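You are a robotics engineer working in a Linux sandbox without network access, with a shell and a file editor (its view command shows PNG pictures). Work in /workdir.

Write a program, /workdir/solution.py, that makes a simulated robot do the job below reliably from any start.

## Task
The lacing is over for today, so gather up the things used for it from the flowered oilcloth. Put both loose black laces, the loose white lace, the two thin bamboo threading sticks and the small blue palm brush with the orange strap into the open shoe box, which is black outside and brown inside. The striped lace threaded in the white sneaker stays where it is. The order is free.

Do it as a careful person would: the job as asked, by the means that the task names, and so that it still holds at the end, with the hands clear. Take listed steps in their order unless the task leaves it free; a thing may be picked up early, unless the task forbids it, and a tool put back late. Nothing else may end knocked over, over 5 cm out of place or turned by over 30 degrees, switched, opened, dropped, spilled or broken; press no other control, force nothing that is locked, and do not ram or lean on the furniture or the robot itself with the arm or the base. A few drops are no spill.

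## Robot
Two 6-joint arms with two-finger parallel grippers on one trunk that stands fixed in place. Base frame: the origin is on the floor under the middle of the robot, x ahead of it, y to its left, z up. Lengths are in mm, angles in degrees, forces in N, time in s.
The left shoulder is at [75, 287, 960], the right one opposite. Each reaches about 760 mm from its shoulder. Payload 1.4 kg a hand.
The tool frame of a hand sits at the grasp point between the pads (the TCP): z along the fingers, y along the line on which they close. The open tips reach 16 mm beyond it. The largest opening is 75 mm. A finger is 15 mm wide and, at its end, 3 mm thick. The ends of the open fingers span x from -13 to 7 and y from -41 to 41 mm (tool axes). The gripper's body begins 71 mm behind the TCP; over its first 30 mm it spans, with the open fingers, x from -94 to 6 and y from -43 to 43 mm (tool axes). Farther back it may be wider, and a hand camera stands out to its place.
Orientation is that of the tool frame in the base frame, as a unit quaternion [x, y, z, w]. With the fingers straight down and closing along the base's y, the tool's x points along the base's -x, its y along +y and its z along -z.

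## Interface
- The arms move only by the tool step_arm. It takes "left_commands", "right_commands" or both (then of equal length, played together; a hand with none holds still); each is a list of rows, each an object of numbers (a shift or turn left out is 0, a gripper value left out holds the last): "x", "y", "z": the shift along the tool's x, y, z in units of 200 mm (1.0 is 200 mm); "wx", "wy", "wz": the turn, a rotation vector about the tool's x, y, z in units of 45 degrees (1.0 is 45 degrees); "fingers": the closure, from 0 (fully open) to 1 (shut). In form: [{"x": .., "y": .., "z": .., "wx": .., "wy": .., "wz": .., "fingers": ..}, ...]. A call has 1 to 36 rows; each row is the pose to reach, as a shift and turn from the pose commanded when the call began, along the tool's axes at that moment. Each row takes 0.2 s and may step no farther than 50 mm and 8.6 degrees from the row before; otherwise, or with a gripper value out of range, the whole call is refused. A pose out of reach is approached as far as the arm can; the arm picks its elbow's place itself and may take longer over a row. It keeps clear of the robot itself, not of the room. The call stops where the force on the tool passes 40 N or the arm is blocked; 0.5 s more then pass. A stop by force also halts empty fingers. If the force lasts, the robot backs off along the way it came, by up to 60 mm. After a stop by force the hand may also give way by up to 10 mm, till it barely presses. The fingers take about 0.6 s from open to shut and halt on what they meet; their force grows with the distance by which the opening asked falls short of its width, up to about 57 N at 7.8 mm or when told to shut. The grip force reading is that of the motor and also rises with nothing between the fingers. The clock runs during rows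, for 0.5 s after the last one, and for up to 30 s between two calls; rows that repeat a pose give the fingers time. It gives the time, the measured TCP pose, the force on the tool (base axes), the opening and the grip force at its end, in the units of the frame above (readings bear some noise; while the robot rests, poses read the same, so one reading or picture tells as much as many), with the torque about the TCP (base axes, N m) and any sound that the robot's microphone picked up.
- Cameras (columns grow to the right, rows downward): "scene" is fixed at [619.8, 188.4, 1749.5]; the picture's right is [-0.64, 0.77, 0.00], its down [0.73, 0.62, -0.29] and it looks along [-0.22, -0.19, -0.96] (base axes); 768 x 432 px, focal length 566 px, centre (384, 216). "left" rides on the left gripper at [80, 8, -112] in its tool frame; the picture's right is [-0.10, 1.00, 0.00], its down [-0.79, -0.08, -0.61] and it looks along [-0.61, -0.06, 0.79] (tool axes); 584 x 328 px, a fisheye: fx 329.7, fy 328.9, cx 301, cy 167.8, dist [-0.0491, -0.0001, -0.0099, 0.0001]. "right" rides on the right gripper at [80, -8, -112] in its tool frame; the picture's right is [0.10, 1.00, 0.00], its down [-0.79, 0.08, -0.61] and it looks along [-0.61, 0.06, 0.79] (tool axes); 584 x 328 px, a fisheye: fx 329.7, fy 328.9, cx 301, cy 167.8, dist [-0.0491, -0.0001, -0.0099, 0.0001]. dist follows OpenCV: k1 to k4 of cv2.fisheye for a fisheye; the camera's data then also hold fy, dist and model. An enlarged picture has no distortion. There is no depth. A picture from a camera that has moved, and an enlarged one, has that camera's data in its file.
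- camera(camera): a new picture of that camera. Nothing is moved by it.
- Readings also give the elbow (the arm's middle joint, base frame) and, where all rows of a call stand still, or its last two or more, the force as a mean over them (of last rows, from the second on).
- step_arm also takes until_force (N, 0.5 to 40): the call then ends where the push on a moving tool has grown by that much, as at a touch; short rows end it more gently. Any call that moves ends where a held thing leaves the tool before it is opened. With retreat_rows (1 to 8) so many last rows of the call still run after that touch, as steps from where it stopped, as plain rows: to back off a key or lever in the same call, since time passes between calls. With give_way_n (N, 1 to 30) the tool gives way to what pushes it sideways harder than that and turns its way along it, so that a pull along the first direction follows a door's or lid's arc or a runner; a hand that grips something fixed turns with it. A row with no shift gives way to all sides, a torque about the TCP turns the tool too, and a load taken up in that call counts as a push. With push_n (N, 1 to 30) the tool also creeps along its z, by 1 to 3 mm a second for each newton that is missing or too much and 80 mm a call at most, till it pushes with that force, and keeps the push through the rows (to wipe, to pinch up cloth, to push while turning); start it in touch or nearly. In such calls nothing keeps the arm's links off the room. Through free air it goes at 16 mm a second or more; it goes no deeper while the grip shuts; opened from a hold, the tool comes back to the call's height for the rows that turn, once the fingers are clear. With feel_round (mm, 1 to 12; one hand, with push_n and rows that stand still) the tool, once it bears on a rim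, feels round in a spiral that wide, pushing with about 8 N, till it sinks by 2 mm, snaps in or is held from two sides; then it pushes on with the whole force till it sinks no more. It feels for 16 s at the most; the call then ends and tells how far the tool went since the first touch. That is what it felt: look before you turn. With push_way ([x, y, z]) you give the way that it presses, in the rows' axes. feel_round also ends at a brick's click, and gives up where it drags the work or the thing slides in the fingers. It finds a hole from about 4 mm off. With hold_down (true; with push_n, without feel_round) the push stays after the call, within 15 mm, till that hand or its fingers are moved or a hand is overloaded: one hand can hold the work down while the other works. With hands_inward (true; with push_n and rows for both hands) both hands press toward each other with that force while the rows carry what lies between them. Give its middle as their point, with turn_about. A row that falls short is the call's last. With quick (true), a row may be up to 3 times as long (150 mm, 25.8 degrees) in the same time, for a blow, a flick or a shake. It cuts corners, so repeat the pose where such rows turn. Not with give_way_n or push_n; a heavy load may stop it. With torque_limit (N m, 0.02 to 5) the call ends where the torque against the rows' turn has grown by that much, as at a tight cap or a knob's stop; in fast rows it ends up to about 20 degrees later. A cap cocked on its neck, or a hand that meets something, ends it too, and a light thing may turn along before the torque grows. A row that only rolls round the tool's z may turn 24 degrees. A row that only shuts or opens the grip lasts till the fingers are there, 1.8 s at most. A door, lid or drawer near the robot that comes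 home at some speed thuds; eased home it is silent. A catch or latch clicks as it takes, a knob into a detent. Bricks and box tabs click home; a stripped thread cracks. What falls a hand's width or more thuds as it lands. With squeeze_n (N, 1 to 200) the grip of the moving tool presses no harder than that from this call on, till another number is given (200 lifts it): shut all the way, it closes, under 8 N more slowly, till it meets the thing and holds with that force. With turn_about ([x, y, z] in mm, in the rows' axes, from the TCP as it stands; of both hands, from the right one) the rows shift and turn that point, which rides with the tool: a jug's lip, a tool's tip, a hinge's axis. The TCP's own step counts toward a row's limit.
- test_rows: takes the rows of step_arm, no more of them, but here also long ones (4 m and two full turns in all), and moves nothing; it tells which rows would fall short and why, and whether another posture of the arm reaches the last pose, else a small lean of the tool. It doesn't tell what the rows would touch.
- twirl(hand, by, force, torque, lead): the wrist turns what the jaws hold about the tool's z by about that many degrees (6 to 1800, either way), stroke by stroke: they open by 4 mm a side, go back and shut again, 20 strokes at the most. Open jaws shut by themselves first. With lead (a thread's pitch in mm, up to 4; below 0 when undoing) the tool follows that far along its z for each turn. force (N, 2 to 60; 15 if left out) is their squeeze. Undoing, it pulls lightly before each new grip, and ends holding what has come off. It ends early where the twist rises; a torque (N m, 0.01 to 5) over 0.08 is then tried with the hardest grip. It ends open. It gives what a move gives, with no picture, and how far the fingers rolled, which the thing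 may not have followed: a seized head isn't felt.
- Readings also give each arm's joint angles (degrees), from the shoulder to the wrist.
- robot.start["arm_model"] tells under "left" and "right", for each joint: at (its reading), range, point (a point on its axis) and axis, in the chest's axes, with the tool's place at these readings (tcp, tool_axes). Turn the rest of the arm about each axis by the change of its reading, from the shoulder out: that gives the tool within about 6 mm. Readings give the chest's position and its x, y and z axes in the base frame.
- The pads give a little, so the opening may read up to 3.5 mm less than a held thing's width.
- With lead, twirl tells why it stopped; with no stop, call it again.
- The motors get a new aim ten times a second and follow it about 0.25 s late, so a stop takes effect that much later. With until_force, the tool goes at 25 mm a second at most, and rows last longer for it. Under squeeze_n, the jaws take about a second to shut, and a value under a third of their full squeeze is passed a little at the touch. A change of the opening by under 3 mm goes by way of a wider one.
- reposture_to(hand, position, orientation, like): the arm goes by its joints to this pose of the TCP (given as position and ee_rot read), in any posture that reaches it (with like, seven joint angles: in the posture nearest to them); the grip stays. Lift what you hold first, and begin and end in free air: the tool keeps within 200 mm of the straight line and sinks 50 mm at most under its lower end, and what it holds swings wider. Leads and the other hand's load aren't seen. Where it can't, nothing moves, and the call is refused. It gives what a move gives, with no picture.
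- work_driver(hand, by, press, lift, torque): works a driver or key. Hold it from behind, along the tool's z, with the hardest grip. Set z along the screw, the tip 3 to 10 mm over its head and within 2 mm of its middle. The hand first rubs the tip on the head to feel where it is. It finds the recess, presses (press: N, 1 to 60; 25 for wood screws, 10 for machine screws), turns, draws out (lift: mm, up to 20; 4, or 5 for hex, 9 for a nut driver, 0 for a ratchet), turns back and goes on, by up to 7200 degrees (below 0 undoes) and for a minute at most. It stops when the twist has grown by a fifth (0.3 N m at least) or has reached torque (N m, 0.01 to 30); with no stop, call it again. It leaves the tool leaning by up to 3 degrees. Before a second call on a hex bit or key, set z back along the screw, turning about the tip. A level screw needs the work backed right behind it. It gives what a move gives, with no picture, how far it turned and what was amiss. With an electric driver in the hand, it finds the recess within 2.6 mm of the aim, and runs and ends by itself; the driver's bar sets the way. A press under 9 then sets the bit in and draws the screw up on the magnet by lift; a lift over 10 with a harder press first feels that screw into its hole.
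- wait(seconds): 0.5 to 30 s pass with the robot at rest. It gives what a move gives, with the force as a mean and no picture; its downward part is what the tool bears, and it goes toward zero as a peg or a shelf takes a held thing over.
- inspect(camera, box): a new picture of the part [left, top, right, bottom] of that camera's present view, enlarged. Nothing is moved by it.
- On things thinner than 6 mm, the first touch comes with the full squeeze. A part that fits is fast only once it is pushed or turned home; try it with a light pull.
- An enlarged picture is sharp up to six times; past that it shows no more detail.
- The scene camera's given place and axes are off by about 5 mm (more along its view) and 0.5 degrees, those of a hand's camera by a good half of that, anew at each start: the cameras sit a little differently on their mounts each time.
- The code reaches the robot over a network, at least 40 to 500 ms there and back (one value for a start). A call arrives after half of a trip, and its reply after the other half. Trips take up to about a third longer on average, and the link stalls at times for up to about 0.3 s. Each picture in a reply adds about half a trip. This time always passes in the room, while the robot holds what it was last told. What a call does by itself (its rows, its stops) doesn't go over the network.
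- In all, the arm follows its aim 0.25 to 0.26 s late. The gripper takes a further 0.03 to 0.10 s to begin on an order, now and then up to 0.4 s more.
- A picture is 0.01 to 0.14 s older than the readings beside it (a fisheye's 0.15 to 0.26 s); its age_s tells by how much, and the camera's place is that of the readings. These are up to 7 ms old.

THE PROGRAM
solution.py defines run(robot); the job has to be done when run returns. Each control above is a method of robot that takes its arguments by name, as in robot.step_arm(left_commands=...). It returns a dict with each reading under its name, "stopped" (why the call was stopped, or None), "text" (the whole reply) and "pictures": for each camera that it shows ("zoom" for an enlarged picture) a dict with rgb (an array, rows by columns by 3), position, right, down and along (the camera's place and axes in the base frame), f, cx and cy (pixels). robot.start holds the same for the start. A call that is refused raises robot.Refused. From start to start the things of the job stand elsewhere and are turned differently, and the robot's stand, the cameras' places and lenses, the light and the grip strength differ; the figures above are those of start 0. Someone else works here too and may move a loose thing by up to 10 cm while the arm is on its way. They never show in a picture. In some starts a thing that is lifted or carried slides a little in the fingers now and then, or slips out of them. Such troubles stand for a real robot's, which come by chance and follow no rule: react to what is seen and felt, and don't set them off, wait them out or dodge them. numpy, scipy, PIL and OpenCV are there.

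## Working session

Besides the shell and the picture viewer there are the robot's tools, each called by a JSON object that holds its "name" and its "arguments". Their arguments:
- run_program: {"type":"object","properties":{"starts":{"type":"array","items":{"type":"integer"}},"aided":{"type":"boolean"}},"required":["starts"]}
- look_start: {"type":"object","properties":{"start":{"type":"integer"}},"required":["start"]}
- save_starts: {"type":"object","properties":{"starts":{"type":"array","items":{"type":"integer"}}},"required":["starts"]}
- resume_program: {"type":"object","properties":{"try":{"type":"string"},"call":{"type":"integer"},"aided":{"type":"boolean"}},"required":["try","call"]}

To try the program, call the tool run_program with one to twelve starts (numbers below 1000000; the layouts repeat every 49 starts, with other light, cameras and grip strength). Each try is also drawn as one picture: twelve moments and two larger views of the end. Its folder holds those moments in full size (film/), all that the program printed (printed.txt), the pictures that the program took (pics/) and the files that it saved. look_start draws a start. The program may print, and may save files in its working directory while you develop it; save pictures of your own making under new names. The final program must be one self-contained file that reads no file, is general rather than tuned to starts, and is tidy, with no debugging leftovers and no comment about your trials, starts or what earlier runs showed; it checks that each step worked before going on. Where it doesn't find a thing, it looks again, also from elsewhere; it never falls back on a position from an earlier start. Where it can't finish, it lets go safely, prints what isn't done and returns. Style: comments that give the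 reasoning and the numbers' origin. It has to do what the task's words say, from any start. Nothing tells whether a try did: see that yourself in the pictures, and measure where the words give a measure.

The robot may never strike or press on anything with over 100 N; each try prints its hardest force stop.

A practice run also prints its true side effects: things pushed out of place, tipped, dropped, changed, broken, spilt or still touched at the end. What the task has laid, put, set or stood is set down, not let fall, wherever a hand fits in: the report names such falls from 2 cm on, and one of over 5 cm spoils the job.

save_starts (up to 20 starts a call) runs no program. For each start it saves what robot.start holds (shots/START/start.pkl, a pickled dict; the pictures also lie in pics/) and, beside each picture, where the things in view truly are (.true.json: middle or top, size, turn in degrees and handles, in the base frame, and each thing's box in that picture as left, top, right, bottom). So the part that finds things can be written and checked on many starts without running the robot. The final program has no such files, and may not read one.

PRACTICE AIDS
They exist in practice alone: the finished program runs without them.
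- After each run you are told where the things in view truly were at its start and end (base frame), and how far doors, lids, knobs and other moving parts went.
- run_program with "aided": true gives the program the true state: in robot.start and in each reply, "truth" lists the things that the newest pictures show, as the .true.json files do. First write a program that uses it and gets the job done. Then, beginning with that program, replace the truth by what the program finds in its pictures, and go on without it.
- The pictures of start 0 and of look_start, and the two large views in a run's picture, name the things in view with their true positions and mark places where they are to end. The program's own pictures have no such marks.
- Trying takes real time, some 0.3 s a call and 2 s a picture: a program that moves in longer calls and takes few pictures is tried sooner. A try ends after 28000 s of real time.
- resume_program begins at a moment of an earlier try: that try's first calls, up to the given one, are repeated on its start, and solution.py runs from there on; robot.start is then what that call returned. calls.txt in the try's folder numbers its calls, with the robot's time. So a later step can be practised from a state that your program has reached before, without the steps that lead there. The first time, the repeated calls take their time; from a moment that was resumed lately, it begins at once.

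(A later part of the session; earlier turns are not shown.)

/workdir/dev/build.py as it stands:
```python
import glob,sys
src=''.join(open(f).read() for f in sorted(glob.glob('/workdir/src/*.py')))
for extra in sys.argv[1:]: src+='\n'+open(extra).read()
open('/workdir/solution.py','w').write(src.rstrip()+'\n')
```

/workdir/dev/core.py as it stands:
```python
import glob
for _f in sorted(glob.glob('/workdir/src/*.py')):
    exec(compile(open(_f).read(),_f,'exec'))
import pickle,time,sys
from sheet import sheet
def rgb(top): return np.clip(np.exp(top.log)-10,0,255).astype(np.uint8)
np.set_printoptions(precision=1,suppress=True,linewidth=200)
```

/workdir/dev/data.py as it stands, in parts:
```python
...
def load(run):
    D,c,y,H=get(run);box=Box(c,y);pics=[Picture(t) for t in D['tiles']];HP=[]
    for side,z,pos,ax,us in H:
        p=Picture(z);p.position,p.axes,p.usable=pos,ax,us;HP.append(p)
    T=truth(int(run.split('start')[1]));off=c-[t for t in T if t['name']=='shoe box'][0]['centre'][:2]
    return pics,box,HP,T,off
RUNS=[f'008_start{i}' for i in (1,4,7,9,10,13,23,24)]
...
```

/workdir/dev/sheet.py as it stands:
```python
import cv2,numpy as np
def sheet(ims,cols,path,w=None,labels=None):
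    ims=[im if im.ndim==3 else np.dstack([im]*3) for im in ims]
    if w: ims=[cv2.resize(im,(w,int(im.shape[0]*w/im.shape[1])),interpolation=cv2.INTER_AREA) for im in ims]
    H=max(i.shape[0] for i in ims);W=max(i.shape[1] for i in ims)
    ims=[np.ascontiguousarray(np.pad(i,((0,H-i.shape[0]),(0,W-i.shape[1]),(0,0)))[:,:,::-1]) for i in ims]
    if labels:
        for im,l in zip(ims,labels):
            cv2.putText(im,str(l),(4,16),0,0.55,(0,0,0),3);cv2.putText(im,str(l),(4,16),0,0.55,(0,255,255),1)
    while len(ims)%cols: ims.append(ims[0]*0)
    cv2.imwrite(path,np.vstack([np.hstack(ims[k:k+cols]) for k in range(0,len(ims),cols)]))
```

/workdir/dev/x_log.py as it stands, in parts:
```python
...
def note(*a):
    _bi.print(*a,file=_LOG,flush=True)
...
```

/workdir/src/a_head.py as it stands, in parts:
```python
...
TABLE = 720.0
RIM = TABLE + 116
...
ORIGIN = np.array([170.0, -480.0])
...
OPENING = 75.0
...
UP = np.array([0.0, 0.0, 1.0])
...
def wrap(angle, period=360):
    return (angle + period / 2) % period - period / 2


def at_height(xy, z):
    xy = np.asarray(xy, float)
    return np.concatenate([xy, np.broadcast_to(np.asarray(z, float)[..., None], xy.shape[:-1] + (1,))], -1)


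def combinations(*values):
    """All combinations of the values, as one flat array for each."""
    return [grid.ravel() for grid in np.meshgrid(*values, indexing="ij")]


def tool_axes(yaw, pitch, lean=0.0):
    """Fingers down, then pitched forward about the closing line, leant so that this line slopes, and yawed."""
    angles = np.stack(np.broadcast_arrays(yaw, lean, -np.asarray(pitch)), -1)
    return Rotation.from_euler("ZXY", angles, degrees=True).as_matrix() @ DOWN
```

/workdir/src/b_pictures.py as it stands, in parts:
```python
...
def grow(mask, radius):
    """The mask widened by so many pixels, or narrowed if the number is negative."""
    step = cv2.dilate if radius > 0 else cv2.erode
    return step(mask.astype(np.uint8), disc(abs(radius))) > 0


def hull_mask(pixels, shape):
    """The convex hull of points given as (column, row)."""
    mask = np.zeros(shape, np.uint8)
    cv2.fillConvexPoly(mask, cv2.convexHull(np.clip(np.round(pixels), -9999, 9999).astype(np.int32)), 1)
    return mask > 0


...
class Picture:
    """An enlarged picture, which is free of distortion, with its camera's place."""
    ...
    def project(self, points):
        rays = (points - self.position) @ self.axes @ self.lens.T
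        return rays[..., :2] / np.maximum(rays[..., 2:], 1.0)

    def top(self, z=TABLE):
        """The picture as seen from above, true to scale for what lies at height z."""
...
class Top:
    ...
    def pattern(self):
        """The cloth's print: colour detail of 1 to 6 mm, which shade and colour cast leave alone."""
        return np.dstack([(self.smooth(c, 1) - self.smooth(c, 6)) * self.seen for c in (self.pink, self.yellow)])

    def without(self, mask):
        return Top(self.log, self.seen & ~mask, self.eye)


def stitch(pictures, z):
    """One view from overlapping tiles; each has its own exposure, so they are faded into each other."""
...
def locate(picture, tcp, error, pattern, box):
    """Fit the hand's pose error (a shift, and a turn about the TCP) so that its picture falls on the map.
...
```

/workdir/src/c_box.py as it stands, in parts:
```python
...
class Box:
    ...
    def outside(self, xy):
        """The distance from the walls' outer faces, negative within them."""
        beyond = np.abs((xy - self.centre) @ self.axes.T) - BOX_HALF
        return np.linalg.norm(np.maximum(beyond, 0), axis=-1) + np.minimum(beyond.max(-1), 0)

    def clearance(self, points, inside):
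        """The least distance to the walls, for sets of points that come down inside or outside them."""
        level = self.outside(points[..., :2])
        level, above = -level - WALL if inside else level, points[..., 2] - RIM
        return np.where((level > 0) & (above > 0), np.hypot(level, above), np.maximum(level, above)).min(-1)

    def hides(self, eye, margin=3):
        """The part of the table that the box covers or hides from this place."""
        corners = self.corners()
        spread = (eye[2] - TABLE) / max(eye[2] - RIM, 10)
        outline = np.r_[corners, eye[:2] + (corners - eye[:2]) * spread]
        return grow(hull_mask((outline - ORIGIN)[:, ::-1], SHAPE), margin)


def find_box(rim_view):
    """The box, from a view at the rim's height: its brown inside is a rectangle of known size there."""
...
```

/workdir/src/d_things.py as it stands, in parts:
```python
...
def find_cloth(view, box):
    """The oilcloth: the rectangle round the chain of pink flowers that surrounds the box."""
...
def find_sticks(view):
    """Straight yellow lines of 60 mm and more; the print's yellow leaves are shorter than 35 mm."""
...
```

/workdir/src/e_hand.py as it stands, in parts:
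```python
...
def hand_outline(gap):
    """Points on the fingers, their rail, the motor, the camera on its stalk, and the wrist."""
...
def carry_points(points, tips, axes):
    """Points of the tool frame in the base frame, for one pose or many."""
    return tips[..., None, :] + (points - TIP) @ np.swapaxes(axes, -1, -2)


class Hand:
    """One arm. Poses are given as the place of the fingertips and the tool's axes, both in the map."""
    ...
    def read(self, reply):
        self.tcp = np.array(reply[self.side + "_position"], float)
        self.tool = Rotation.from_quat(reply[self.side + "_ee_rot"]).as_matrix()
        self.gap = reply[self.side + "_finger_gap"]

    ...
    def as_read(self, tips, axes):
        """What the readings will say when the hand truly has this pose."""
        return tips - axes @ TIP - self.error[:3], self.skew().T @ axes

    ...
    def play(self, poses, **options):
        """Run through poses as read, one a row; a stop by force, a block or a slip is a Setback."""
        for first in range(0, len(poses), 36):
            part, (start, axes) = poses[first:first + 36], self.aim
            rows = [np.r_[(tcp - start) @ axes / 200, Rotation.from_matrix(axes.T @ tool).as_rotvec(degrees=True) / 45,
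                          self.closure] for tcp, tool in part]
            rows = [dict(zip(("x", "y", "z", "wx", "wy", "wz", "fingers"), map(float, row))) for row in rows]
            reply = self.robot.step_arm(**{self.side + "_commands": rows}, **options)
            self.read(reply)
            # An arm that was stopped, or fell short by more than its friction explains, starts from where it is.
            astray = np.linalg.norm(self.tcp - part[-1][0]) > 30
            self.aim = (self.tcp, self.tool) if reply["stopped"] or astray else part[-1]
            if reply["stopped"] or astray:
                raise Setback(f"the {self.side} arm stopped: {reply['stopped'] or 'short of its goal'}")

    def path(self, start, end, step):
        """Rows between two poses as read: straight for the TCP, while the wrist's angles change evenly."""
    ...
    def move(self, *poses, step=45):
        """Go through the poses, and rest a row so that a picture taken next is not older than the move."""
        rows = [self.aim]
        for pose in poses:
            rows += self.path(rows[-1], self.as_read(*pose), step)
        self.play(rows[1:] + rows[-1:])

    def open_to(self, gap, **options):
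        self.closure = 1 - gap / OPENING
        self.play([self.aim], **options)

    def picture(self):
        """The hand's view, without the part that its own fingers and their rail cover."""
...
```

```bash
cd /workdir && python3 - <<'EOF'
import re
p='src/e_hand.py';s=open(p).read()
s=s.replace('''            astray = np.linalg.norm(self.tcp - part[-1][0]) > 30
''','''            astray = np.linalg.norm(self.tcp - part[-1][0]) > 30 or "out of reach" in reply["text"]
''')
s=s.replace('''    def open_to(self''','''    def settle(self, tips, axes, within=1.0, step=20):
        """Get there by the readings: the joints' friction leaves the arm up to 8 mm off, so aim beyond by as much."""
        tcp, tool = self.as_read(tips, axes)
        for _ in range(8):
            shift, turn = tcp - self.tcp, tool @ self.tool.T
            if np.linalg.norm(shift) < within and Rotation.from_matrix(turn).magnitude() < np.radians(1.5):
                return
            self.play(self.path(self.aim, (self.aim[0] + shift, turn @ self.aim[1]), step))

    def open_to(self''')
open(p,'w').write(s)
EOF
cat > dev/x_exp1.py <<'EOF'
def run(robot):
    hands=[Hand(robot,s) for s in('left','right')]
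    def park(h):
        h.move((np.array([190,h.sign*430,1000.]),tool_axes(h.sign*45,10)))
    for h in hands: park(h)
    P=Picture(robot.start['pictures']['scene'])
    area=hull_mask(P.project(at_height([[220,-420],[220,420],[800,420],[800,-420]],TABLE)),(432,768))
    pics=[Picture(robot.inspect(camera='scene',box=[l,t,l+272,t+153])['pictures']['zoom']) for l in (0,248,496) for t in (0,140,279) if area[t:t+153,l:l+272].mean()>0.03]
    box=find_box(stitch(pics,RIM));top=stitch(pics,TABLE);free=top.without(box.hides(top.eye));pat=free.pattern()
    cloth=find_cloth(free,box);v=free.without(~grow(cloth,10))
    def look(h):
        p=h.picture();e=locate(p,h.tcp,h.error,pat,box)
        if e is not None: h.error=e
        note('  located',e,'tips',h.tips);return p
    sticks=sorted([s for s in find_sticks(v) if s.length>90],key=lambda s:-box.outside(s.middle))
    for st in sticks:
        if box.outside(st.middle)<40: continue
        h=hands[int(st.middle[1]<box.centre[1])];gap=18
        def plan(st,margin):
            yaw,pitch,lean=combinations([st.yaw,st.yaw+180],np.arange(-50,51,5),np.arange(-35,36,2.5));ax=tool_axes(yaw,pitch,lean)
            tip=at_height(st.middle,TABLE);cl=box.clearance(carry_points(hand_outline(gap),tip,ax),False)
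            room=np.min([h.room(tip+z*UP,ax) for z in(0,160)],0)
            c=np.where((room>margin)&(cl>4),abs(pitch)+3*abs(lean),999);k=c.argmin();note('plan',c[k],yaw[k],pitch[k],lean[k]);return tip,ax[k]
        tip,ax=plan(st,5)
        h.closure=1-gap/OPENING
        h.move((tip+190*UP,ax),(tip+160*UP,ax))
        for z in (110,45):
            p=look(h);c=find_sticks(p.top(TABLE+2).without(box.hides(p.position)));note('  sticks',[(s.middle,round(s.length),round(s.yaw,1)) for s in c],'was',st.middle,st.yaw)
            h.settle(tip+z*UP,ax)
        p=look(h);c=find_sticks(p.top(TABLE+2).without(box.hides(p.position)));note('  sticks',[(s.middle,round(s.length),round(s.yaw,1)) for s in c])
        h.settle(tip+8*UP,ax);note('tips',h.tips)
        p=look(h)
        for k in range(2):
            h.play([h.aim]*15,push_n=3,push_way=list(h.aim[1].T@-UP));note('tips',h.tips)
        p=look(h)
        h.open_to(0);note('tips',h.tips)
        p=look(h)
        h.settle(tip+30*UP,ax,within=5);p=look(h)
        h.settle(tip+3*UP,ax,within=2);h.open_to(18);h.move((tip+190*UP,ax));park(h)
EOF
cd dev && python3 build.py x_exp1.py x_log.py
```

```text
(no output)
```

{"name": "run_program", "arguments": {"starts": [0,19]}}

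```text
start 0: the program ran to its end; ended at 62 s after 39 calls; force stops 0; side effects: none; picture: runs/010_start0/film.png
truly, at the start (base frame, mm): black lace middle [420.0, 271.0, 725.0]; shoe box middle [465.0, 10.0, 778.0], turned 180.0 degrees; black lace middle [545.0, 275.0, 725.0]; bamboo lacing stick middle [514.0, -224.0, 722.0], turned 94.0 degrees; short bamboo stick middle [419.0, 143.0, 722.0], turned 23.0 degrees; white lace middle [419.0, -253.0, 727.0]; blue palm brush middle [603.0, -239.0, 735.0], turned 65.0 degrees
truly, at the end (base frame, mm): black lace middle [420.0, 271.0, 725.0]; shoe box middle [465.0, 10.0, 778.0], turned 180.0 degrees; black lace middle [545.0, 275.0, 725.0]; bamboo lacing stick middle [512.0, -224.0, 722.0], turned 94.0 degrees; short bamboo stick middle [419.0, 143.0, 722.0], turned 23.0 degrees; white lace middle [419.0, -253.0, 727.0]; blue palm brush middle [603.0, -239.0, 735.0], turned 65.0 degrees

start 19: the program ran to its end; ended at 156 s after 102 calls; force stops 1, the hardest at 40 N; side effects: none; picture: runs/010_start19/film.png
truly, at the start (base frame, mm): black lace middle [320.0, 271.0, 725.0]; shoe box middle [368.0, 4.0, 778.0], turned -8.0 degrees; black lace middle [445.0, 275.0, 725.0]; bamboo lacing stick middle [324.0, -147.0, 722.0], turned 1.0 degrees; short bamboo stick middle [315.0, 188.0, 722.0], turned -25.0 degrees; white lace middle [319.0, -252.0, 727.0]; blue palm brush middle [413.0, -206.0, 734.0], turned 157.0 degrees
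truly, at the end (base frame, mm): black lace middle [320.0, 271.0, 725.0]; shoe box middle [368.0, 4.0, 778.0], turned -8.0 degrees; black lace middle [445.0, 275.0, 725.0]; bamboo lacing stick middle [322.0, -147.0, 722.0], turned 1.0 degrees; short bamboo stick middle [316.0, 189.0, 722.0], turned -24.0 degrees; white lace middle [319.0, -252.0, 727.0]; blue palm brush middle [413.0, -206.0, 734.0], turned 157.0 degrees; white sneaker middle [709.0, 5.0, 773.0], turned 126.0 degrees; cream polishing rag middle [678.0, 383.0, 726.0], its own corners [[757.0, 357.0, 723.0], [754.0, 359.0, 729.0], [606.0, 347.0, 729.0], [608.0, 344.0, 723.0]], 55% lying open; striped lace middle [721.0, -47.0, 750.0]
CRASH play
    raise Setback(f"the {self.side} arm stopped: {reply['stopped'] or 'short of its goal'}")
<run_path>.Setback: the left arm stopped: stopped in row 1 (left hand): the force on the tool passed its limit at 40 N (the readings are from after the stop); the commanded pose is now the measured one
```

```bash
cd /workdir/runs && cut -c1-260 010_start0/trace.txt | grep -v inspect; echo; cut -c1-260 010_start19/trace.txt | grep -v inspect | tail -60; ls 010_start0/pics
```

```text
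1 t=6.2 left 28 rows d [ 62.7 323.6   9.1] -> [187.6, 426.9, 1015.6] F [-0.7, -2.7, -1.8] gap 75.1 0.0   
2 t=11.2 right 22 rows d [  98.4 -255.3   11.6] -> [187.0, -425.8, 1014.6] F [-0.7, 2.1, -2.2] gap 75.1 0.0   
plan 0.0 94.60335958733037 0 0.0
11 t=21.1 right 33 rows d [-65.7 378.6 133.4] -> [518.5, -227.0, 896.4] F [3.6, 0.5, 1.2] gap 18.5 0.0   
  located [ 3.2 -4.6  2.3  0.8  0.7 -1.3] tips [ 521.5 -232.4  882.7]
  sticks [(array([ 518.6, -224.9]), 169, np.float64(94.6))] was [ 518.6 -224.2] 94.60335958733037
13 t=24.1 right 5 rows d [-8.7  2.4 52.7] -> [515.9, -215.1, 846.5] F [3.2, 1.0, 1.0] gap 18.5 0.1   
14 t=24.9 right 1 rows d [3.3 0.9 2.9] -> [515.4, -217.2, 844.8] F [-0.6, -1.0, 1.4] gap 18.5 0.0   
15 t=25.7 right 1 rows d [1.3 0.1 1.2] -> [514.5, -217.9, 843.5] F [-4.0, -1.0, -0.6] gap 18.5 0.1   
16 t=26.4 right 1 rows d [ 0.7 -0.8 -0.1] -> [515.5, -218.6, 842.4] F [-6.5, -0.5, -0.2] gap 18.5 0.1   
17 t=27.2 right 1 rows d [-0.   0.1 -1.3] -> [515.6, -218.6, 842.5] F [-6.4, -2.6, -0.4] gap 18.5 0.1   
18 t=28.0 right 1 rows d [-0.1  0.2 -1.2] -> [514.9, -217.9, 842.9] F [-6.9, -3.0, -0.2] gap 18.5 0.0   
19 t=28.8 right 1 rows d [ 0.7 -0.4 -0.7] -> [516.5, -219.6, 842.9] F [1.6, 0.3, 1.8] gap 18.5 0.1   
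20 t=29.6 right 1 rows d [-1.1  1.  -0.8] -> [514.1, -219.5, 843.0] F [-1.1, 0.5, -1.5] gap 18.5 0.1   
  located [ 3.5 -3.4  2.3  0.9  0.7 -1. ] tips [ 517.5 -223.9  829.3]
  sticks [(array([ 520.1, -241.6]), 137, np.float64(94.8))] was [ 518.6 -224.2] 94.60335958733037
22 t=32.7 right 6 rows d [-1.  -0.6 64.3] -> [518.4, -218.7, 785.2] F [0.7, 0.4, 1.3] gap 18.5 0.0   
23 t=33.5 right 1 rows d [0.6 3.5 6.5] -> [515.0, -219.3, 778.2] F [2.4, 0.8, 1.3] gap 18.5 0.1   
  located [ 3.1 -3.   3.   1.1  0.8 -0.9] tips [ 518.2 -223.2  765.2]
  sticks [(array([ 521.3, -255.6]), 106, np.float64(94.9))]
25 t=35.8 right 3 rows d [ 0.1 -0.5 37.2] -> [515.3, -220.2, 741.3] F [-1.7, -0.2, 1.2] gap 18.5 0.0   
tips [ 518.5 -224.1  728.3]
  located [ 3.2 -3.3  2.8  1.2  0.7 -0.8] tips [ 518.6 -224.4  728.1]
27 t=40.4 right 15 rows d [0. 0. 0.] -> [514.1, -221.6, 736.5] F [-5.3, -0.7, 7.2] gap 18.1 0.0 {'push_n': 3, 'push_way': [np.float64(-0.02602210042011094), np.float64(-0.0048464320530330705), np.float64(0.9996496198099019)]}  
tips [ 517.2 -225.9  723.3]
28 t=44.0 right 15 rows d [0. 0. 0.] -> [514.1, -221.6, 736.4] F [-4.8, -1.4, 8.2] gap 18.1 0.0 {'push_n': 3, 'push_way': [np.float64(-0.02602210042011094), np.float64(-0.0048464320530330705), np.float64(0.9996496198099019)]}  
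tips [ 517.2 -225.9  723.2]
  located [ 3.2 -3.2  3.5  1.3  0.7 -0.8] tips [ 517.3 -225.8  723.9]
30 t=46.0 right 1 rows d [0. 0. 0.] -> [515.2, -221.2, 736.4] F [-4.1, 0.2, 6.9] gap 2.2 57.6   
tips [ 518.5 -225.4  723.9]
  located [ 3.  -3.3  3.4  1.2  0.7 -0.8] tips [ 518.2 -225.5  723.8]
32 t=48.1 right 3 rows d [ -0.7  -0.4 -26.2] -> [508.9, -222.2, 738.4] F [-0.5, -0.2, -2.3] gap 2.2 56.7   
33 t=49.1 right 2 rows d [ -1.1  -6.8 -24.2] -> [516.0, -220.4, 760.2] F [0.3, 0.1, -1.5] gap 2.2 56.5   
  located [ 3.6 -4.   1.8  1.1  0.8 -0.8] tips [ 519.7 -225.4  746. ]
35 t=51.0 right 2 rows d [-1.8  1.6 23. ] -> [521.6, -217.4, 752.4] F [-0.3, 0.8, 1.5] gap 2.2 57.2   
36 t=52.0 right 2 rows d [ 0.9  7.3 15. ] -> [514.3, -219.4, 737.3] F [-0.6, -0.4, 1.5] gap 2.2 57.4   
37 t=53.0 right 1 rows d [0. 0. 0.] -> [516.0, -219.4, 737.3] F [-3.4, -2.0, 2.0] gap 18.5 0.0   
38 t=55.2 right 8 rows d [   4.8   -1.9 -176.8] -> [515.0, -220.4, 900.5] F [6.2, 1.1, -0.4] gap 18.5 0.1   
39 t=62.0 right 31 rows d [175.1 346.8 -90.6] -> [185.3, -428.2, 997.8] F [2.4, -0.7, 1.2] gap 18.5 0.1   

65 t=102.8 right 1 rows d [ 6.4 -2.4  7.3] -> [319.7, -144.4, 743.6] F [1.0, -0.8, 3.0] gap 2.5 50.0   
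66 t=104.0 right 1 rows d [0. 0. 0.] -> [319.7, -144.5, 743.7] F [0.3, -0.2, 1.1] gap 18.5 0.1   
67 t=106.1 right 7 rows d [ -13.7    0.6 -168.8] -> [317.2, -146.4, 904.6] F [0.2, -0.2, -2.1] gap 18.5 0.0   
68 t=111.2 right 22 rows d [ 128.5 -276.  -102.4] -> [184.5, -421.5, 998.2] F [-1.2, 2.2, -2.3] gap 18.5 0.0   
plan 40.0 326.23060319478236 40 0.0
69 t=117.0 left 25 rows d [  96.2 -322.6  100.4] -> [368.1, 161.0, 882.8] F [0.0, 0.2, 1.8] gap 18.5 0.1   
  located [ 1.1 -6.6 -0.2  0.4 -0.5 -1.9] tips [377.3 149.5 869.6]
  sticks [(array([385.2, 144.9]), 72, np.float64(143.1))] was [377.8 148.7] 146.23060319478233
71 t=119.8 left 4 rows d [24.5 -0.9 31.2] -> [369.0, 159.5, 842.9] F [-0.5, -0.3, 2.3] gap 18.5 0.1   
72 t=120.7 left 1 rows d [ 0.4  0.9 -0.7] -> [368.9, 160.8, 842.1] F [2.6, -1.6, -0.1] gap 18.5 0.0   
73 t=121.6 left 1 rows d [-0.7 -0.1 -0.8] -> [369.0, 161.1, 842.1] F [-0.8, -1.0, 0.2] gap 18.5 0.0   
74 t=122.6 left 1 rows d [-0.7 -0.5 -0.7] -> [369.0, 161.0, 841.9] F [0.4, 0.7, -0.7] gap 18.5 0.1   
75 t=123.5 left 1 rows d [-0.8 -0.4 -0.9] -> [367.9, 160.8, 841.5] F [3.4, -1.5, -0.7] gap 18.5 0.0   
76 t=124.4 left 1 rows d [-1.7  0.4 -0.7] -> [365.9, 162.5, 839.8] F [-0.1, -0.4, -3.2] gap 18.5 0.1   
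77 t=125.4 left 1 rows d [-4.8 -0.  -0.3] -> [368.3, 160.9, 843.2] F [0.3, -1.1, -3.0] gap 18.5 0.0   
  located [ 0.5 -7.1 -0.5  0.2 -0.8 -1.8] tips [376.8 148.5 829.9]
  sticks [(array([375.2, 150.8]), 94, np.float64(145.7))] was [377.8 148.7] 146.23060319478233
79 t=128.5 left 6 rows d [41.6  1.4 49.8] -> [373.8, 159.2, 786.7] F [-0.2, -0.7, 3.3] gap 18.5 0.1   
80 t=129.4 left 1 rows d [ 9.  -0.6  3.3] -> [368.5, 160.7, 777.6] F [-0.1, -0.6, 2.3] gap 18.5 0.0   
81 t=130.3 left 1 rows d [-0.9  0.8 -0.3] -> [367.1, 161.4, 776.8] F [-4.3, 0.6, 2.4] gap 18.5 0.1   
82 t=131.2 left 1 rows d [-2.6  1.   0.1] -> [369.9, 160.3, 778.4] F [0.6, -0.6, 1.0] gap 18.5 0.1   
  located [-0.1 -7.6  1.3  0.6 -0.9 -1.2] tips [377.8 147.5 766.7]
  sticks [(array([332.3, 176.1]), 71, np.float64(156.9))]
84 t=133.8 left 4 rows d [25.1  1.6 29.6] -> [372.3, 161.6, 740.9] F [0.2, 1.1, 3.8] gap 18.5 0.0   
85 t=134.7 left 1 rows d [ 2.3 -1.2 -0.3] -> [370.6, 161.8, 739.8] F [0.0, -0.6, 3.2] gap 18.5 0.0   
tips [378.5 148.9 728.2]
  located None tips [378.5 148.9 728.2]
87 t=139.1 left 15 rows d [0. 0. 0.] -> [370.0, 162.3, 736.1] F [-2.6, 1.0, 7.1] gap 18.5 0.1 {'push_n': 3, 'push_way': [np.float64(0.6334671721907329), np.float64(0.01562794713639698), np.float64(0.7736117301495491)]}  
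tips [377.9 149.5 724.5]
88 t=142.9 left 15 rows d [0. 0. 0.] -> [369.9, 162.3, 736.1] F [-2.9, 0.9, 7.2] gap 18.5 0.1 {'push_n': 3, 'push_way': [np.float64(0.6334671721907329), np.float64(0.01562794713639698), np.float64(0.7736117301495491)]}  
tips [377.8 149.5 724.5]
  located None tips [377.8 149.5 724.5]
90 t=144.6 left 1 rows d [0. 0. 0.] -> [370.3, 162.5, 736.2] F [-2.1, -0.1, 4.0] gap 0.0 35.0   
tips [378.2 149.7 724.6]
  located None tips [378.2 149.7 724.6]
92 t=146.4 left 2 rows d [-16.3  -1.3 -19.5] -> [365.0, 163.9, 754.0] F [0.5, -0.1, -3.1] gap 0.0 35.4   
93 t=147.3 left 1 rows d [-9.   0.6 -2.5] -> [370.3, 161.0, 761.5] F [-0.6, 0.2, -3.4] gap 0.0 35.3   
  located [-1.2 -4.6  3.2 -0.1 -1.  -1.1] tips [376.9 150.9 751.8]
95 t=149.3 left 3 rows d [17.1 -1.  23.3] -> [372.6, 159.0, 738.6] F [-1.0, 0.7, 3.9] gap 0.0 35.0   
96 t=150.2 left 1 rows d [ 4.6 -1.   3.8] -> [372.2, 158.4, 736.2] F [-6.1, 4.9, 10.0] gap 0.0 34.5   
97 t=151.2 left 1 rows d [ 3.  -0.3  2. ] -> [372.1, 158.3, 735.9] F [-12.1, 6.4, 17.3] gap 0.0 34.8   
98 t=152.2 left 1 rows d [ 2.8 -0.2  1.9] -> [372.1, 158.4, 735.7] F [-11.1, 7.1, 19.8] gap 0.0 34.8   
99 t=153.1 left 1 rows d [ 2.6 -0.3  1.8] -> [372.0, 158.3, 735.4] F [-12.5, 7.3, 23.7] gap 0.0 35.0   
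100 t=154.0 left 1 rows d [ 2.4 -0.1  1.5] -> [372.0, 158.3, 735.2] F [-13.3, 8.3, 26.0] gap 0.0 35.3   
101 t=154.9 left 1 rows d [ 2.2 -0.1  1.4] -> [372.0, 158.4, 735.1] F [-13.9, 8.9, 28.8] gap 0.0 35.3   
102 t=156.1 left 1 rows d [ 2.1 -0.2  1.4] -> [371.9, 158.5, 736.6] F [0.1, 1.0, 1.2] gap 0.0 0.1  stopped in row 1 (left hand): the force on the tool passed its limit at 40 N (the readings are from after the stop); the commanded pose is now the measured one [
Traceback (most recent call last):
  File "solution.py", line 650, in run
    try: _inner_run(_Spy(robot))
         ~~~~~~~~~~^^^^^^^^^^^^^
  File "solution.py", line 624, in run
    h.settle(tip+3*UP,ax,within=2);h.open_to(18);h.move((tip+190*UP,ax));park(h)
    ~~~~~~~~^^^^^^^^^^^^^^^^^^^^^^
  File "solution.py", line 571, in settle
    self.play(self.path(self.aim, (self.aim[0] + shift, turn @ self.aim[1]), step))
    ~~~~~~~~~^^^^^^^^^^^^^^^^^^^^^^^^^^^^^^^^^^^^^^^^^^^^^^^^^^^^^^^^^^^^^^^^^^^^^^
  File "solution.py", line 544, in play
    raise Setback(f"the {self.side} arm stopped: {reply['stopped'] or 'short of its goal'}")
<run_path>.Setback: the left arm stopped: stopped in row 1 (left hand): the force on the tool passed its limit at 40 N (the readings are from after the stop); the commanded pose is now the measured one

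000_left.json
000_left.png
000_right.json
000_right.png
000_scene.json
000_scene.png
004_zoom.json
004_zoom.png
006_zoom.json
006_zoom.png
007_zoom.json
007_zoom.png
008_zoom.json
008_zoom.png
009_zoom.json
009_zoom.png
010_zoom.json
010_zoom.png
011_zoom.json
011_zoom.png
012_zoom.json
012_zoom.png
015_zoom.json
015_zoom.png
025_zoom.json
025_zoom.png
029_zoom.json
029_zoom.png
031_zoom.json
031_zoom.png
035_zoom.json
035_zoom.png
038_zoom.json
038_zoom.png
041_zoom.json
041_zoom.png
```

```bash
cd /workdir/dev && cat > runpics.py <<'EOF'
from core import *
import json,os,glob as G
from PIL import Image
def pic(path):
    d=json.load(open(path[:-4]+'.json'));d['rgb']=np.array(Image.open(path).convert('RGB'));return d
def zooms(run): return [(os.path.basename(f)[:3],pic(f)) for f in sorted(G.glob(f'/workdir/runs/{run}/pics/*_zoom.png'))]
def scene_sets(run):
    sets=[];cur=[]
    for n,d in zooms(run):
        if d['rgb'].shape[1]==768: cur.append(d)
        elif cur: sets.append(cur);cur=[]
    if cur: sets.append(cur)
    return sets
EOF
cat ../runs/010_start19/pics/004_zoom.json; python3 - <<'EOF'
import sys;sys.path.insert(0,'/workdir/dev')
from runpics import *
S=scene_sets('010_start19')[0];pics=[Picture(d) for d in S];box=find_box(stitch(pics,RIM));top=stitch(pics,TABLE);free=top.without(box.hides(top.eye))
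im=rgb(top).copy();print(len(S))
for k in find_sticks(free.without(~grow(find_cloth(free,box),10))):
    print(k.ends,k.score);[cv2.circle(im,tuple((e-ORIGIN)[::-1].astype(int).tolist()),4,(0,0,255),1) for e in k.ends]
Z=[d['rgb'] for n,d in zooms('010_start19') if d['rgb'].shape[1]!=768]
sheet([cv2.resize(im[50:342,500:792],(584,584))]+Z[-7:],4,'/workdir/v/a.png',w=440)
EOF
```

```text
7
[[ 238.  -152.1]
 [ 408.  -149.8]] 0.92360145
[[366.  159.7]
 [263.2 206.6]] 0.94874734
[[416.1 123.2]
 [339.6 174.3]] 0.72338563cat: ../runs/010_start19/pics/004_zoom.json: No such file or directory
```

View /workdir/v/a.png

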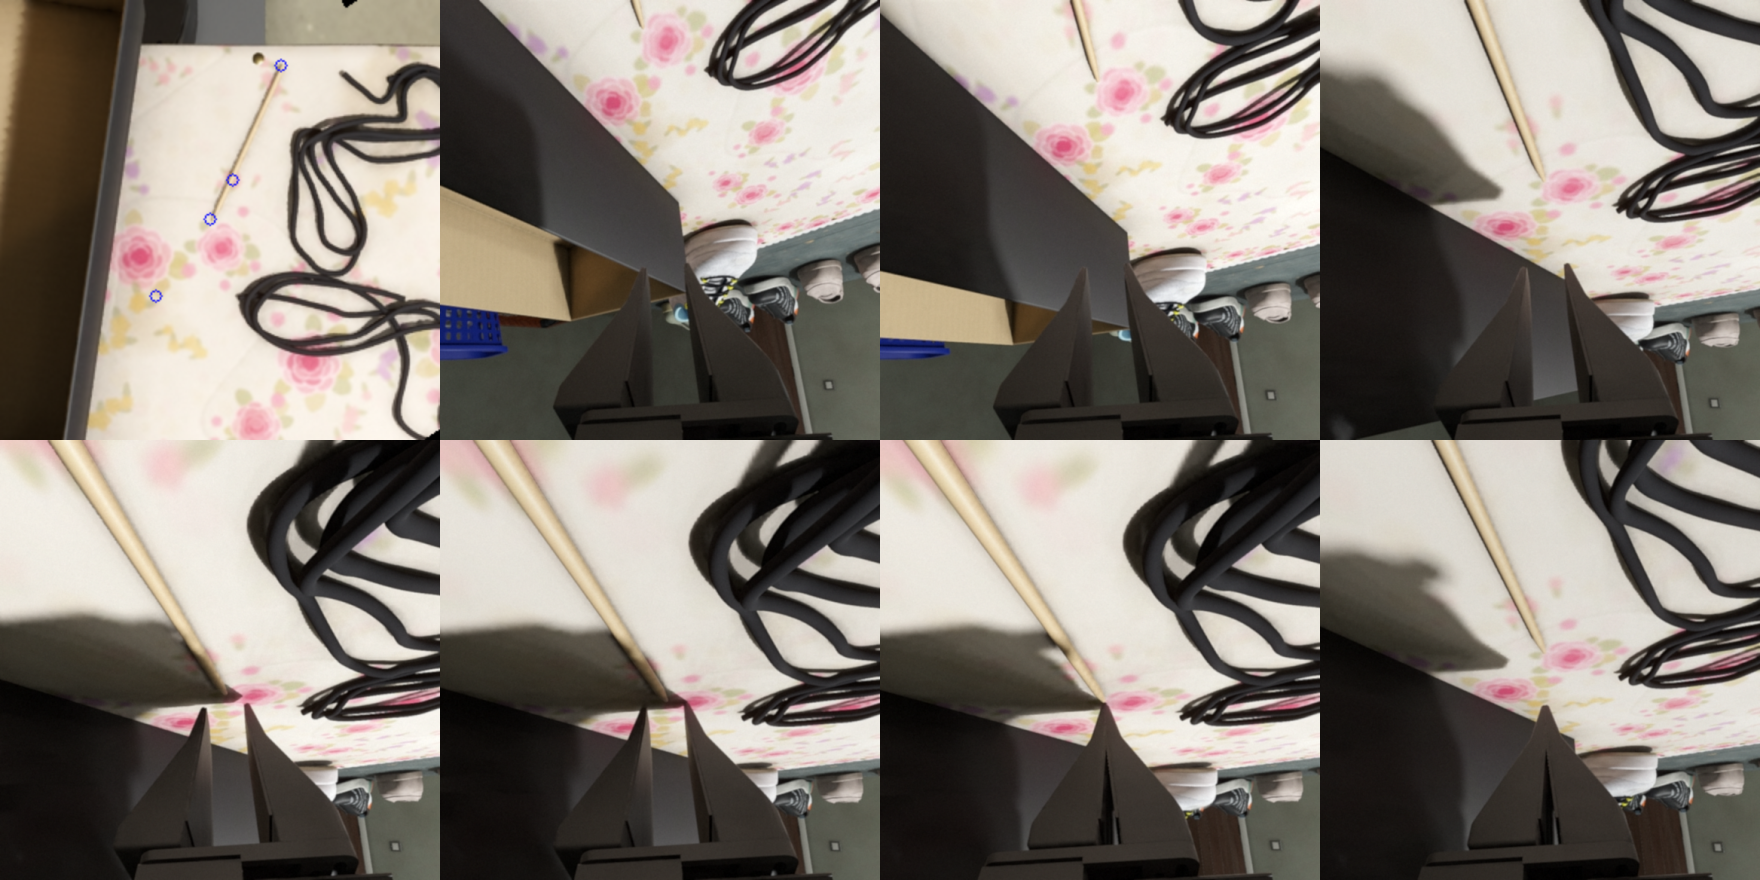

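```bash
cd /workdir/dev && python3 - <<'EOF'
from data import *
ims=[]
for run in RUNS[1:3]:
    pics,box,HP,T,off=load(run)
    K=[t for t in T if t['name']=='black lace'];W=[t for t in T if t['name']=='white lace'][0]
    print(K[0],W)
    c=np.mean([k['centre'][:2] for k in K],0)+off-ORIGIN;c=c.astype(int)
    v=rgb(stitch(pics,TABLE+2))
    ims.append(cv2.resize(v[c[0]-150:c[0]+150,c[1]-150:c[1]+150],None,fx=2.8,fy=2.8,interpolation=cv2.INTER_CUBIC))
    t=HP[3].top(TABLE+4) if 0 else None
    for p in HP[2:3]:
        t=p.top(TABLE+4);c=(W['centre'][:2]+off-ORIGIN).astype(int)
        ims.append(cv2.resize(v[c[0]-75:c[0]+75,c[1]-75:c[1]+75],None,fx=5.6,fy=5.6,interpolation=cv2.INTER_CUBIC))
sheet(ims[:2],2,'/workdir/v/a.png')
EOF
```

```text
{'name': 'black lace', 'centre': [370.0, 271.0, 725.0], 'corners': [[319.0, 252.0, 724.0], [427.0, 218.0, 722.0], [451.0, 251.0, 722.0], [341.0, 336.0, 727.0]], 'top_z': 735.0, 'box': [548, 82, 582, 122]} {'name': 'white lace', 'centre': [369.0, -253.0, 727.0], 'corners': [[320.0, -254.0, 722.0], [418.0, -301.0, 722.0], [404.0, -244.0, 722.0], [337.0, -217.0, 722.0]], 'top_z': 745.0, 'box': [211, 38, 272, 107]}
{'name': 'black lace', 'centre': [420.0, 271.0, 725.0], 'corners': [[369.0, 252.0, 724.0], [477.0, 218.0, 722.0], [501.0, 251.0, 722.0], [391.0, 336.0, 727.0]], 'top_z': 735.0, 'box': [503, 116, 568, 180]} {'name': 'white lace', 'centre': [419.0, -253.0, 727.0], 'corners': [[369.0, -254.0, 722.0], [470.0, -300.0, 722.0], [454.0, -244.0, 722.0], [387.0, -217.0, 722.0]], 'top_z': 745.0, 'box': [207, 61, 269, 124]}
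```

View /workdir/v/a.png

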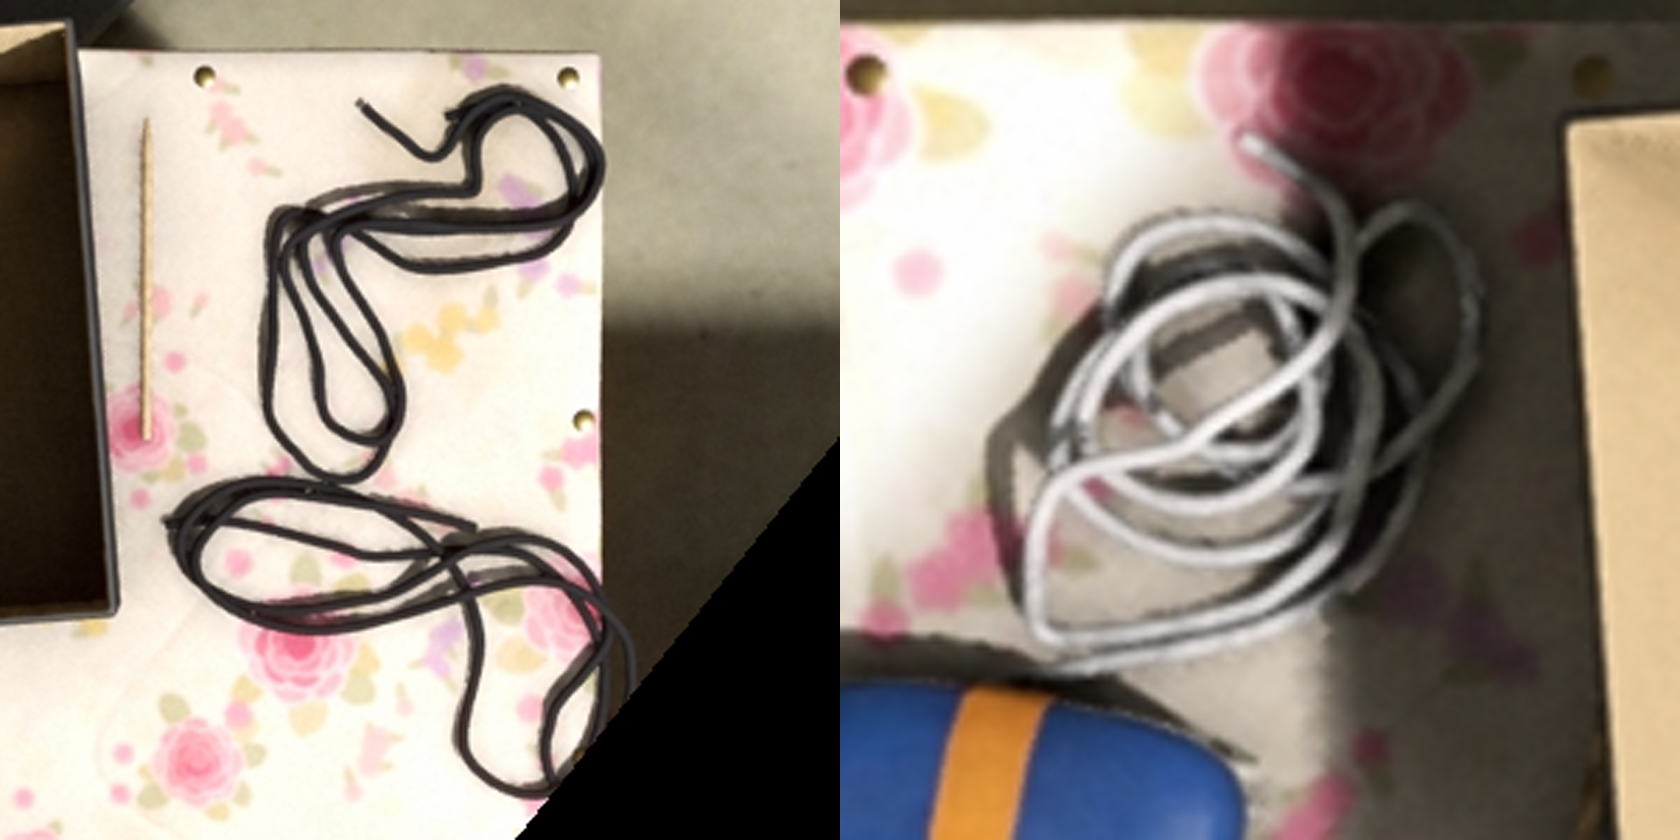

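```bash
cd /workdir && cat > dev/x_exp2.py <<'EOF'
def run(robot):
    hands=[Hand(robot,s) for s in('left','right')]
    def park(h):
        h.move((np.array([190,h.sign*430,1000.]),tool_axes(h.sign*45,10)))
    for h in hands: park(h)
    P=Picture(robot.start['pictures']['scene'])
    area=hull_mask(P.project(at_height([[220,-420],[220,420],[800,420],[800,-420]],TABLE)),(432,768))
    pics=[Picture(robot.inspect(camera='scene',box=[l,t,l+272,t+153])['pictures']['zoom']) for l in (0,248,496) for t in (0,140,279) if area[t:t+153,l:l+272].mean()>0.03]
    box=find_box(stitch(pics,RIM));top=stitch(pics,TABLE);free=top.without(box.hides(top.eye));pat=free.pattern()
    def look(h):
        p=h.picture();e=locate(p,h.tcp,h.error,pat,box)
        if e is not None: h.error=e
        note('  located',e,'tips',h.tips);return p
    T=robot.start['truth'];T=T['things'] if isinstance(T,dict) else T
    off=box.centre-[t for t in T if t['name']=='shoe box'][0]['centre'][:2]
    K=np.array(sorted([t['centre'][:2] for t in T if t['name']=='black lace']))[0]+off
    W=K+[-1,-524]
    SQ=[8,20,200][int(box.centre[0]+box.centre[1])%3];note('SQ',SQ);print('SQ',SQ)
    for h,xy,yaw,gap in ((hands[0],K+[-6,-12],90,44),(hands[0],K+[116,20],90,44),(hands[1],W+[-3,0],-30,75)):
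        o=hands[1-hands.index(h)]
        yw,pitch,lean=combinations([yaw,yaw+180],np.arange(-50,51,5),np.arange(-35,36,2.5));ax=tool_axes(yw,pitch,lean)
        tip=at_height(xy,TABLE);cl=box.clearance(carry_points(hand_outline(gap),tip,ax),False)
        room=np.min([h.room(tip+z*UP,ax) for z in(0,160)],0)
        c=np.where((room>5)&(cl>4),abs(pitch)+3*abs(lean),999);k=c.argmin();note('plan',c[k],yw[k],pitch[k],lean[k]);ax=ax[k];y0=yw[k]
        h.closure=1-gap/OPENING
        h.move((tip+190*UP,ax),(tip+160*UP,ax));look(h)
        h.settle(tip+50*UP,ax,within=3);look(h)
        h.settle(tip+20*UP,ax,within=2)
        h.play([(h.aim[0]-12*UP,h.aim[1])])
        h.play([h.aim]*15,push_n=3,push_way=list(h.aim[1].T@-UP));note('tips',h.tips)
        h.picture()
        h.open_to(0,squeeze_n=SQ);h.play([h.aim]*3)
        h.picture()
        h.move((tip+160*UP,ax),step=15);h.picture()
        yw,pitch,lean=combinations([y0],np.arange(-60,61,5),np.arange(-60,61,5));ax=tool_axes(yw,pitch,lean)
        c=np.where(h.room(tip+330*UP,ax)>3,np.hypot(pitch,lean),999);k=c.argmin();note('high',c[k],pitch[k],lean[k]);ax=ax[k]
        h.move((tip+330*UP,ax),step=15)
        w=np.array([380,o.sign*60,930.]);yw,pitch,lean=combinations([h.sign*75],np.arange(30,60,5),np.arange(-30,31,5));a2=tool_axes(yw,pitch,lean)
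        c=np.where(o.room(w,a2)>3,np.hypot(pitch-45,lean),999);k=c.argmin();note('watch',c[k],pitch[k],lean[k])
        o.move((w,a2[k]));robot.inspect(camera=o.side,box=[120,0,480,328]);park(o)
        # place
        px=box.centre+np.array([0,0.]);px[0]=max(px[0],K[0]+10)
        yw,pitch,lean=combinations(np.arange(-180,180,15),np.arange(-40,41,5),np.arange(-30,31,5));ax=tool_axes(yw,pitch,lean)
        tip=at_height(px,TABLE+30);cl=box.clearance(carry_points(hand_outline(30),tip,ax),True)
        room=np.min([h.room(tip+z*UP,ax) for z in(0,160)],0)
        c=np.where((room>5)&(cl>15),np.hypot(pitch,lean)+abs(wrap(yw-y0))*0.05,999);k=c.argmin();note('place',c[k],yw[k],pitch[k],lean[k]);axp=ax[k];y1=yw[k]
        yw,pitch,lean=combinations([y1],np.arange(-60,61,5),np.arange(-60,61,5));ax=tool_axes(yw,pitch,lean)
        c=np.where(h.room(tip+300*UP,ax)>3,np.hypot(pitch,lean),999);k=c.argmin();note('high',c[k],pitch[k],lean[k]);ax=ax[k]
        h.move((tip+300*UP,ax),step=15)
        h.move((tip+160*UP,axp),step=15);look(h)
        h.move((tip,axp),step=15)
        h.open_to(30,squeeze_n=200);h.move((tip+180*UP,axp),step=25);park(h)
        robot.camera(camera='scene')
EOF
cd dev && python3 build.py x_exp2.py x_log.py
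```

```text
(no output)
```

{"name": "run_program", "arguments": {"starts": [0,19,2,14], "aided": true}}

```text
start 0: the program ran to its end; ended at 119 s after 50 calls; force stops 0; side effects: black lace is still touched; picture: runs/011_start0/film.png
truly, at the start (base frame, mm): black lace middle [420.0, 271.0, 725.0]; shoe box middle [465.0, 10.0, 778.0], turned 180.0 degrees; black lace middle [545.0, 275.0, 725.0]; bamboo lacing stick middle [514.0, -224.0, 722.0], turned 94.0 degrees; short bamboo stick middle [419.0, 143.0, 722.0], turned 23.0 degrees; white lace middle [419.0, -253.0, 727.0]; blue palm brush middle [603.0, -239.0, 735.0], turned 65.0 degrees
truly, at the end (base frame, mm): black lace middle [456.0, 14.0, 729.0]; shoe box middle [465.0, 10.0, 778.0], turned 180.0 degrees; black lace middle [540.0, 276.0, 799.0]; bamboo lacing stick middle [514.0, -224.0, 722.0], turned 94.0 degrees; short bamboo stick middle [419.0, 143.0, 722.0], turned 23.0 degrees; white lace middle [419.0, -253.0, 727.0]; blue palm brush middle [603.0, -239.0, 735.0], turned 65.0 degrees; cream polishing rag middle [778.0, 383.0, 726.0], its own corners [[857.0, 357.0, 723.0], [855.0, 358.0, 729.0], [706.0, 346.0, 729.0], [708.0, 344.0, 723.0]], 55% lying open; white sneaker middle [809.0, 5.0, 773.0], turned 126.0 degrees; brown dusting brush middle [795.0, 635.0, 737.0], turned 178.0 degrees; lid of the black polish middle [685.0, 700.0, 735.0], turned 90.0 degrees
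SQ 20
CRASH e "solution.py", line 562, in move
    self.play(rows[1:] + rows[-1:])
    ~~~~~~~~~^^^^^^^^^^^^^^^^^^^^^^
  File "solution.py", line 544, in play
    raise Setback(f"the {self.side} arm stopped: {reply['stopped'] or 'short of its goal'}")
<run_path>.Setback: the left arm stopped: short of its goal

start 19: the program ran to its end; ended at 119 s after 47 calls; force stops 0; side effects: black lace is still touched; picture: runs/011_start19/film.png
truly, at the start (base frame, mm): black lace middle [320.0, 271.0, 725.0]; shoe box middle [368.0, 4.0, 778.0], turned -8.0 degrees; black lace middle [445.0, 275.0, 725.0]; bamboo lacing stick middle [324.0, -147.0, 722.0], turned 1.0 degrees; short bamboo stick middle [315.0, 188.0, 722.0], turned -25.0 degrees; white lace middle [319.0, -252.0, 727.0]; blue palm brush middle [413.0, -206.0, 734.0], turned 157.0 degrees
truly, at the end (base frame, mm): black lace middle [376.0, 40.0, 744.0]; shoe box middle [368.0, 4.0, 778.0], turned -8.0 degrees; black lace middle [434.0, 275.0, 819.0]; bamboo lacing stick middle [324.0, -147.0, 722.0], turned 1.0 degrees; short bamboo stick middle [315.0, 188.0, 722.0], turned -25.0 degrees; white lace middle [319.0, -252.0, 727.0]; blue palm brush middle [413.0, -206.0, 734.0], turned 157.0 degrees; cream polishing rag middle [678.0, 383.0, 726.0], its own corners [[757.0, 357.0, 723.0], [754.0, 359.0, 729.0], [606.0, 347.0, 729.0], [608.0, 344.0, 723.0]], 55% lying open; white sneaker middle [709.0, 5.0, 773.0], turned 126.0 degrees
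SQ 8
CRASH e "solution.py", line 562, in move
    self.play(rows[1:] + rows[-1:])
    ~~~~~~~~~^^^^^^^^^^^^^^^^^^^^^^
  File "solution.py", line 544, in play
    raise Setback(f"the {self.side} arm stopped: {reply['stopped'] or 'short of its goal'}")
<run_path>.Setback: the left arm stopped: short of its goal

start 2: the program ran to its end; ended at 113 s after 48 calls; force stops 0; side effects: black lace is still touched; picture: runs/011_start2/film.png
truly, at the start (base frame, mm): black lace middle [370.0, 271.0, 725.0]; shoe box middle [442.0, -37.0, 778.0], turned 1.0 degrees; black lace middle [495.0, 275.0, 725.0]; bamboo lacing stick middle [388.0, -159.0, 722.0], turned -6.0 degrees; short bamboo stick middle [342.0, 174.0, 722.0], turned 35.0 degrees; white lace middle [369.0, -253.0, 727.0]; blue palm brush middle [525.0, -246.0, 734.0], turned 159.0 degrees
truly, at the end (base frame, mm): black lace middle [439.0, -43.0, 730.0]; shoe box middle [442.0, -37.0, 778.0], turned 1.0 degrees; black lace middle [481.0, 276.0, 804.0]; bamboo lacing stick middle [388.0, -159.0, 722.0], turned -6.0 degrees; short bamboo stick middle [342.0, 174.0, 722.0], turned 35.0 degrees; white lace middle [369.0, -253.0, 727.0]; blue palm brush middle [525.0, -246.0, 734.0], turned 159.0 degrees; cream polishing rag middle [728.0, 383.0, 726.0], its own corners [[807.0, 357.0, 723.0], [805.0, 358.0, 729.0], [656.0, 346.0, 729.0], [658.0, 344.0, 723.0]], 55% lying open; white sneaker middle [759.0, 5.0, 773.0], turned 126.0 degrees
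SQ 200
CRASH e "solution.py", line 562, in move
    self.play(rows[1:] + rows[-1:])
    ~~~~~~~~~^^^^^^^^^^^^^^^^^^^^^^
  File "solution.py", line 544, in play
    raise Setback(f"the {self.side} arm stopped: {reply['stopped'] or 'short of its goal'}")
<run_path>.Setback: the left arm stopped: short of its goal

start 14: the program ran to its end; ended at 242 s after 90 calls; force stops 0; side effects: white lace is still touched; picture: runs/011_start14/film.png
truly, at the start (base frame, mm): black lace middle [320.0, 221.0, 725.0]; shoe box middle [376.0, -55.0, 778.0], turned -175.0 degrees; black lace middle [445.0, 225.0, 725.0]; bamboo lacing stick middle [381.0, -303.0, 722.0], turned -90.0 degrees; short bamboo stick middle [350.0, 127.0, 722.0], turned 32.0 degrees; white lace middle [319.0, -303.0, 727.0]; blue palm brush middle [487.0, -273.0, 734.0], turned 154.0 degrees
truly, at the end (base frame, mm): black lace middle [361.0, -50.0, 729.0]; shoe box middle [376.0, -55.0, 778.0], turned -175.0 degrees; black lace middle [395.0, -67.0, 733.0]; bamboo lacing stick middle [387.0, -302.0, 722.0], turned -86.0 degrees; short bamboo stick middle [350.0, 127.0, 722.0], turned 32.0 degrees; white lace middle [187.0, -405.0, 991.0]; blue palm brush middle [487.0, -273.0, 734.0], turned 154.0 degrees
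SQ 20
```

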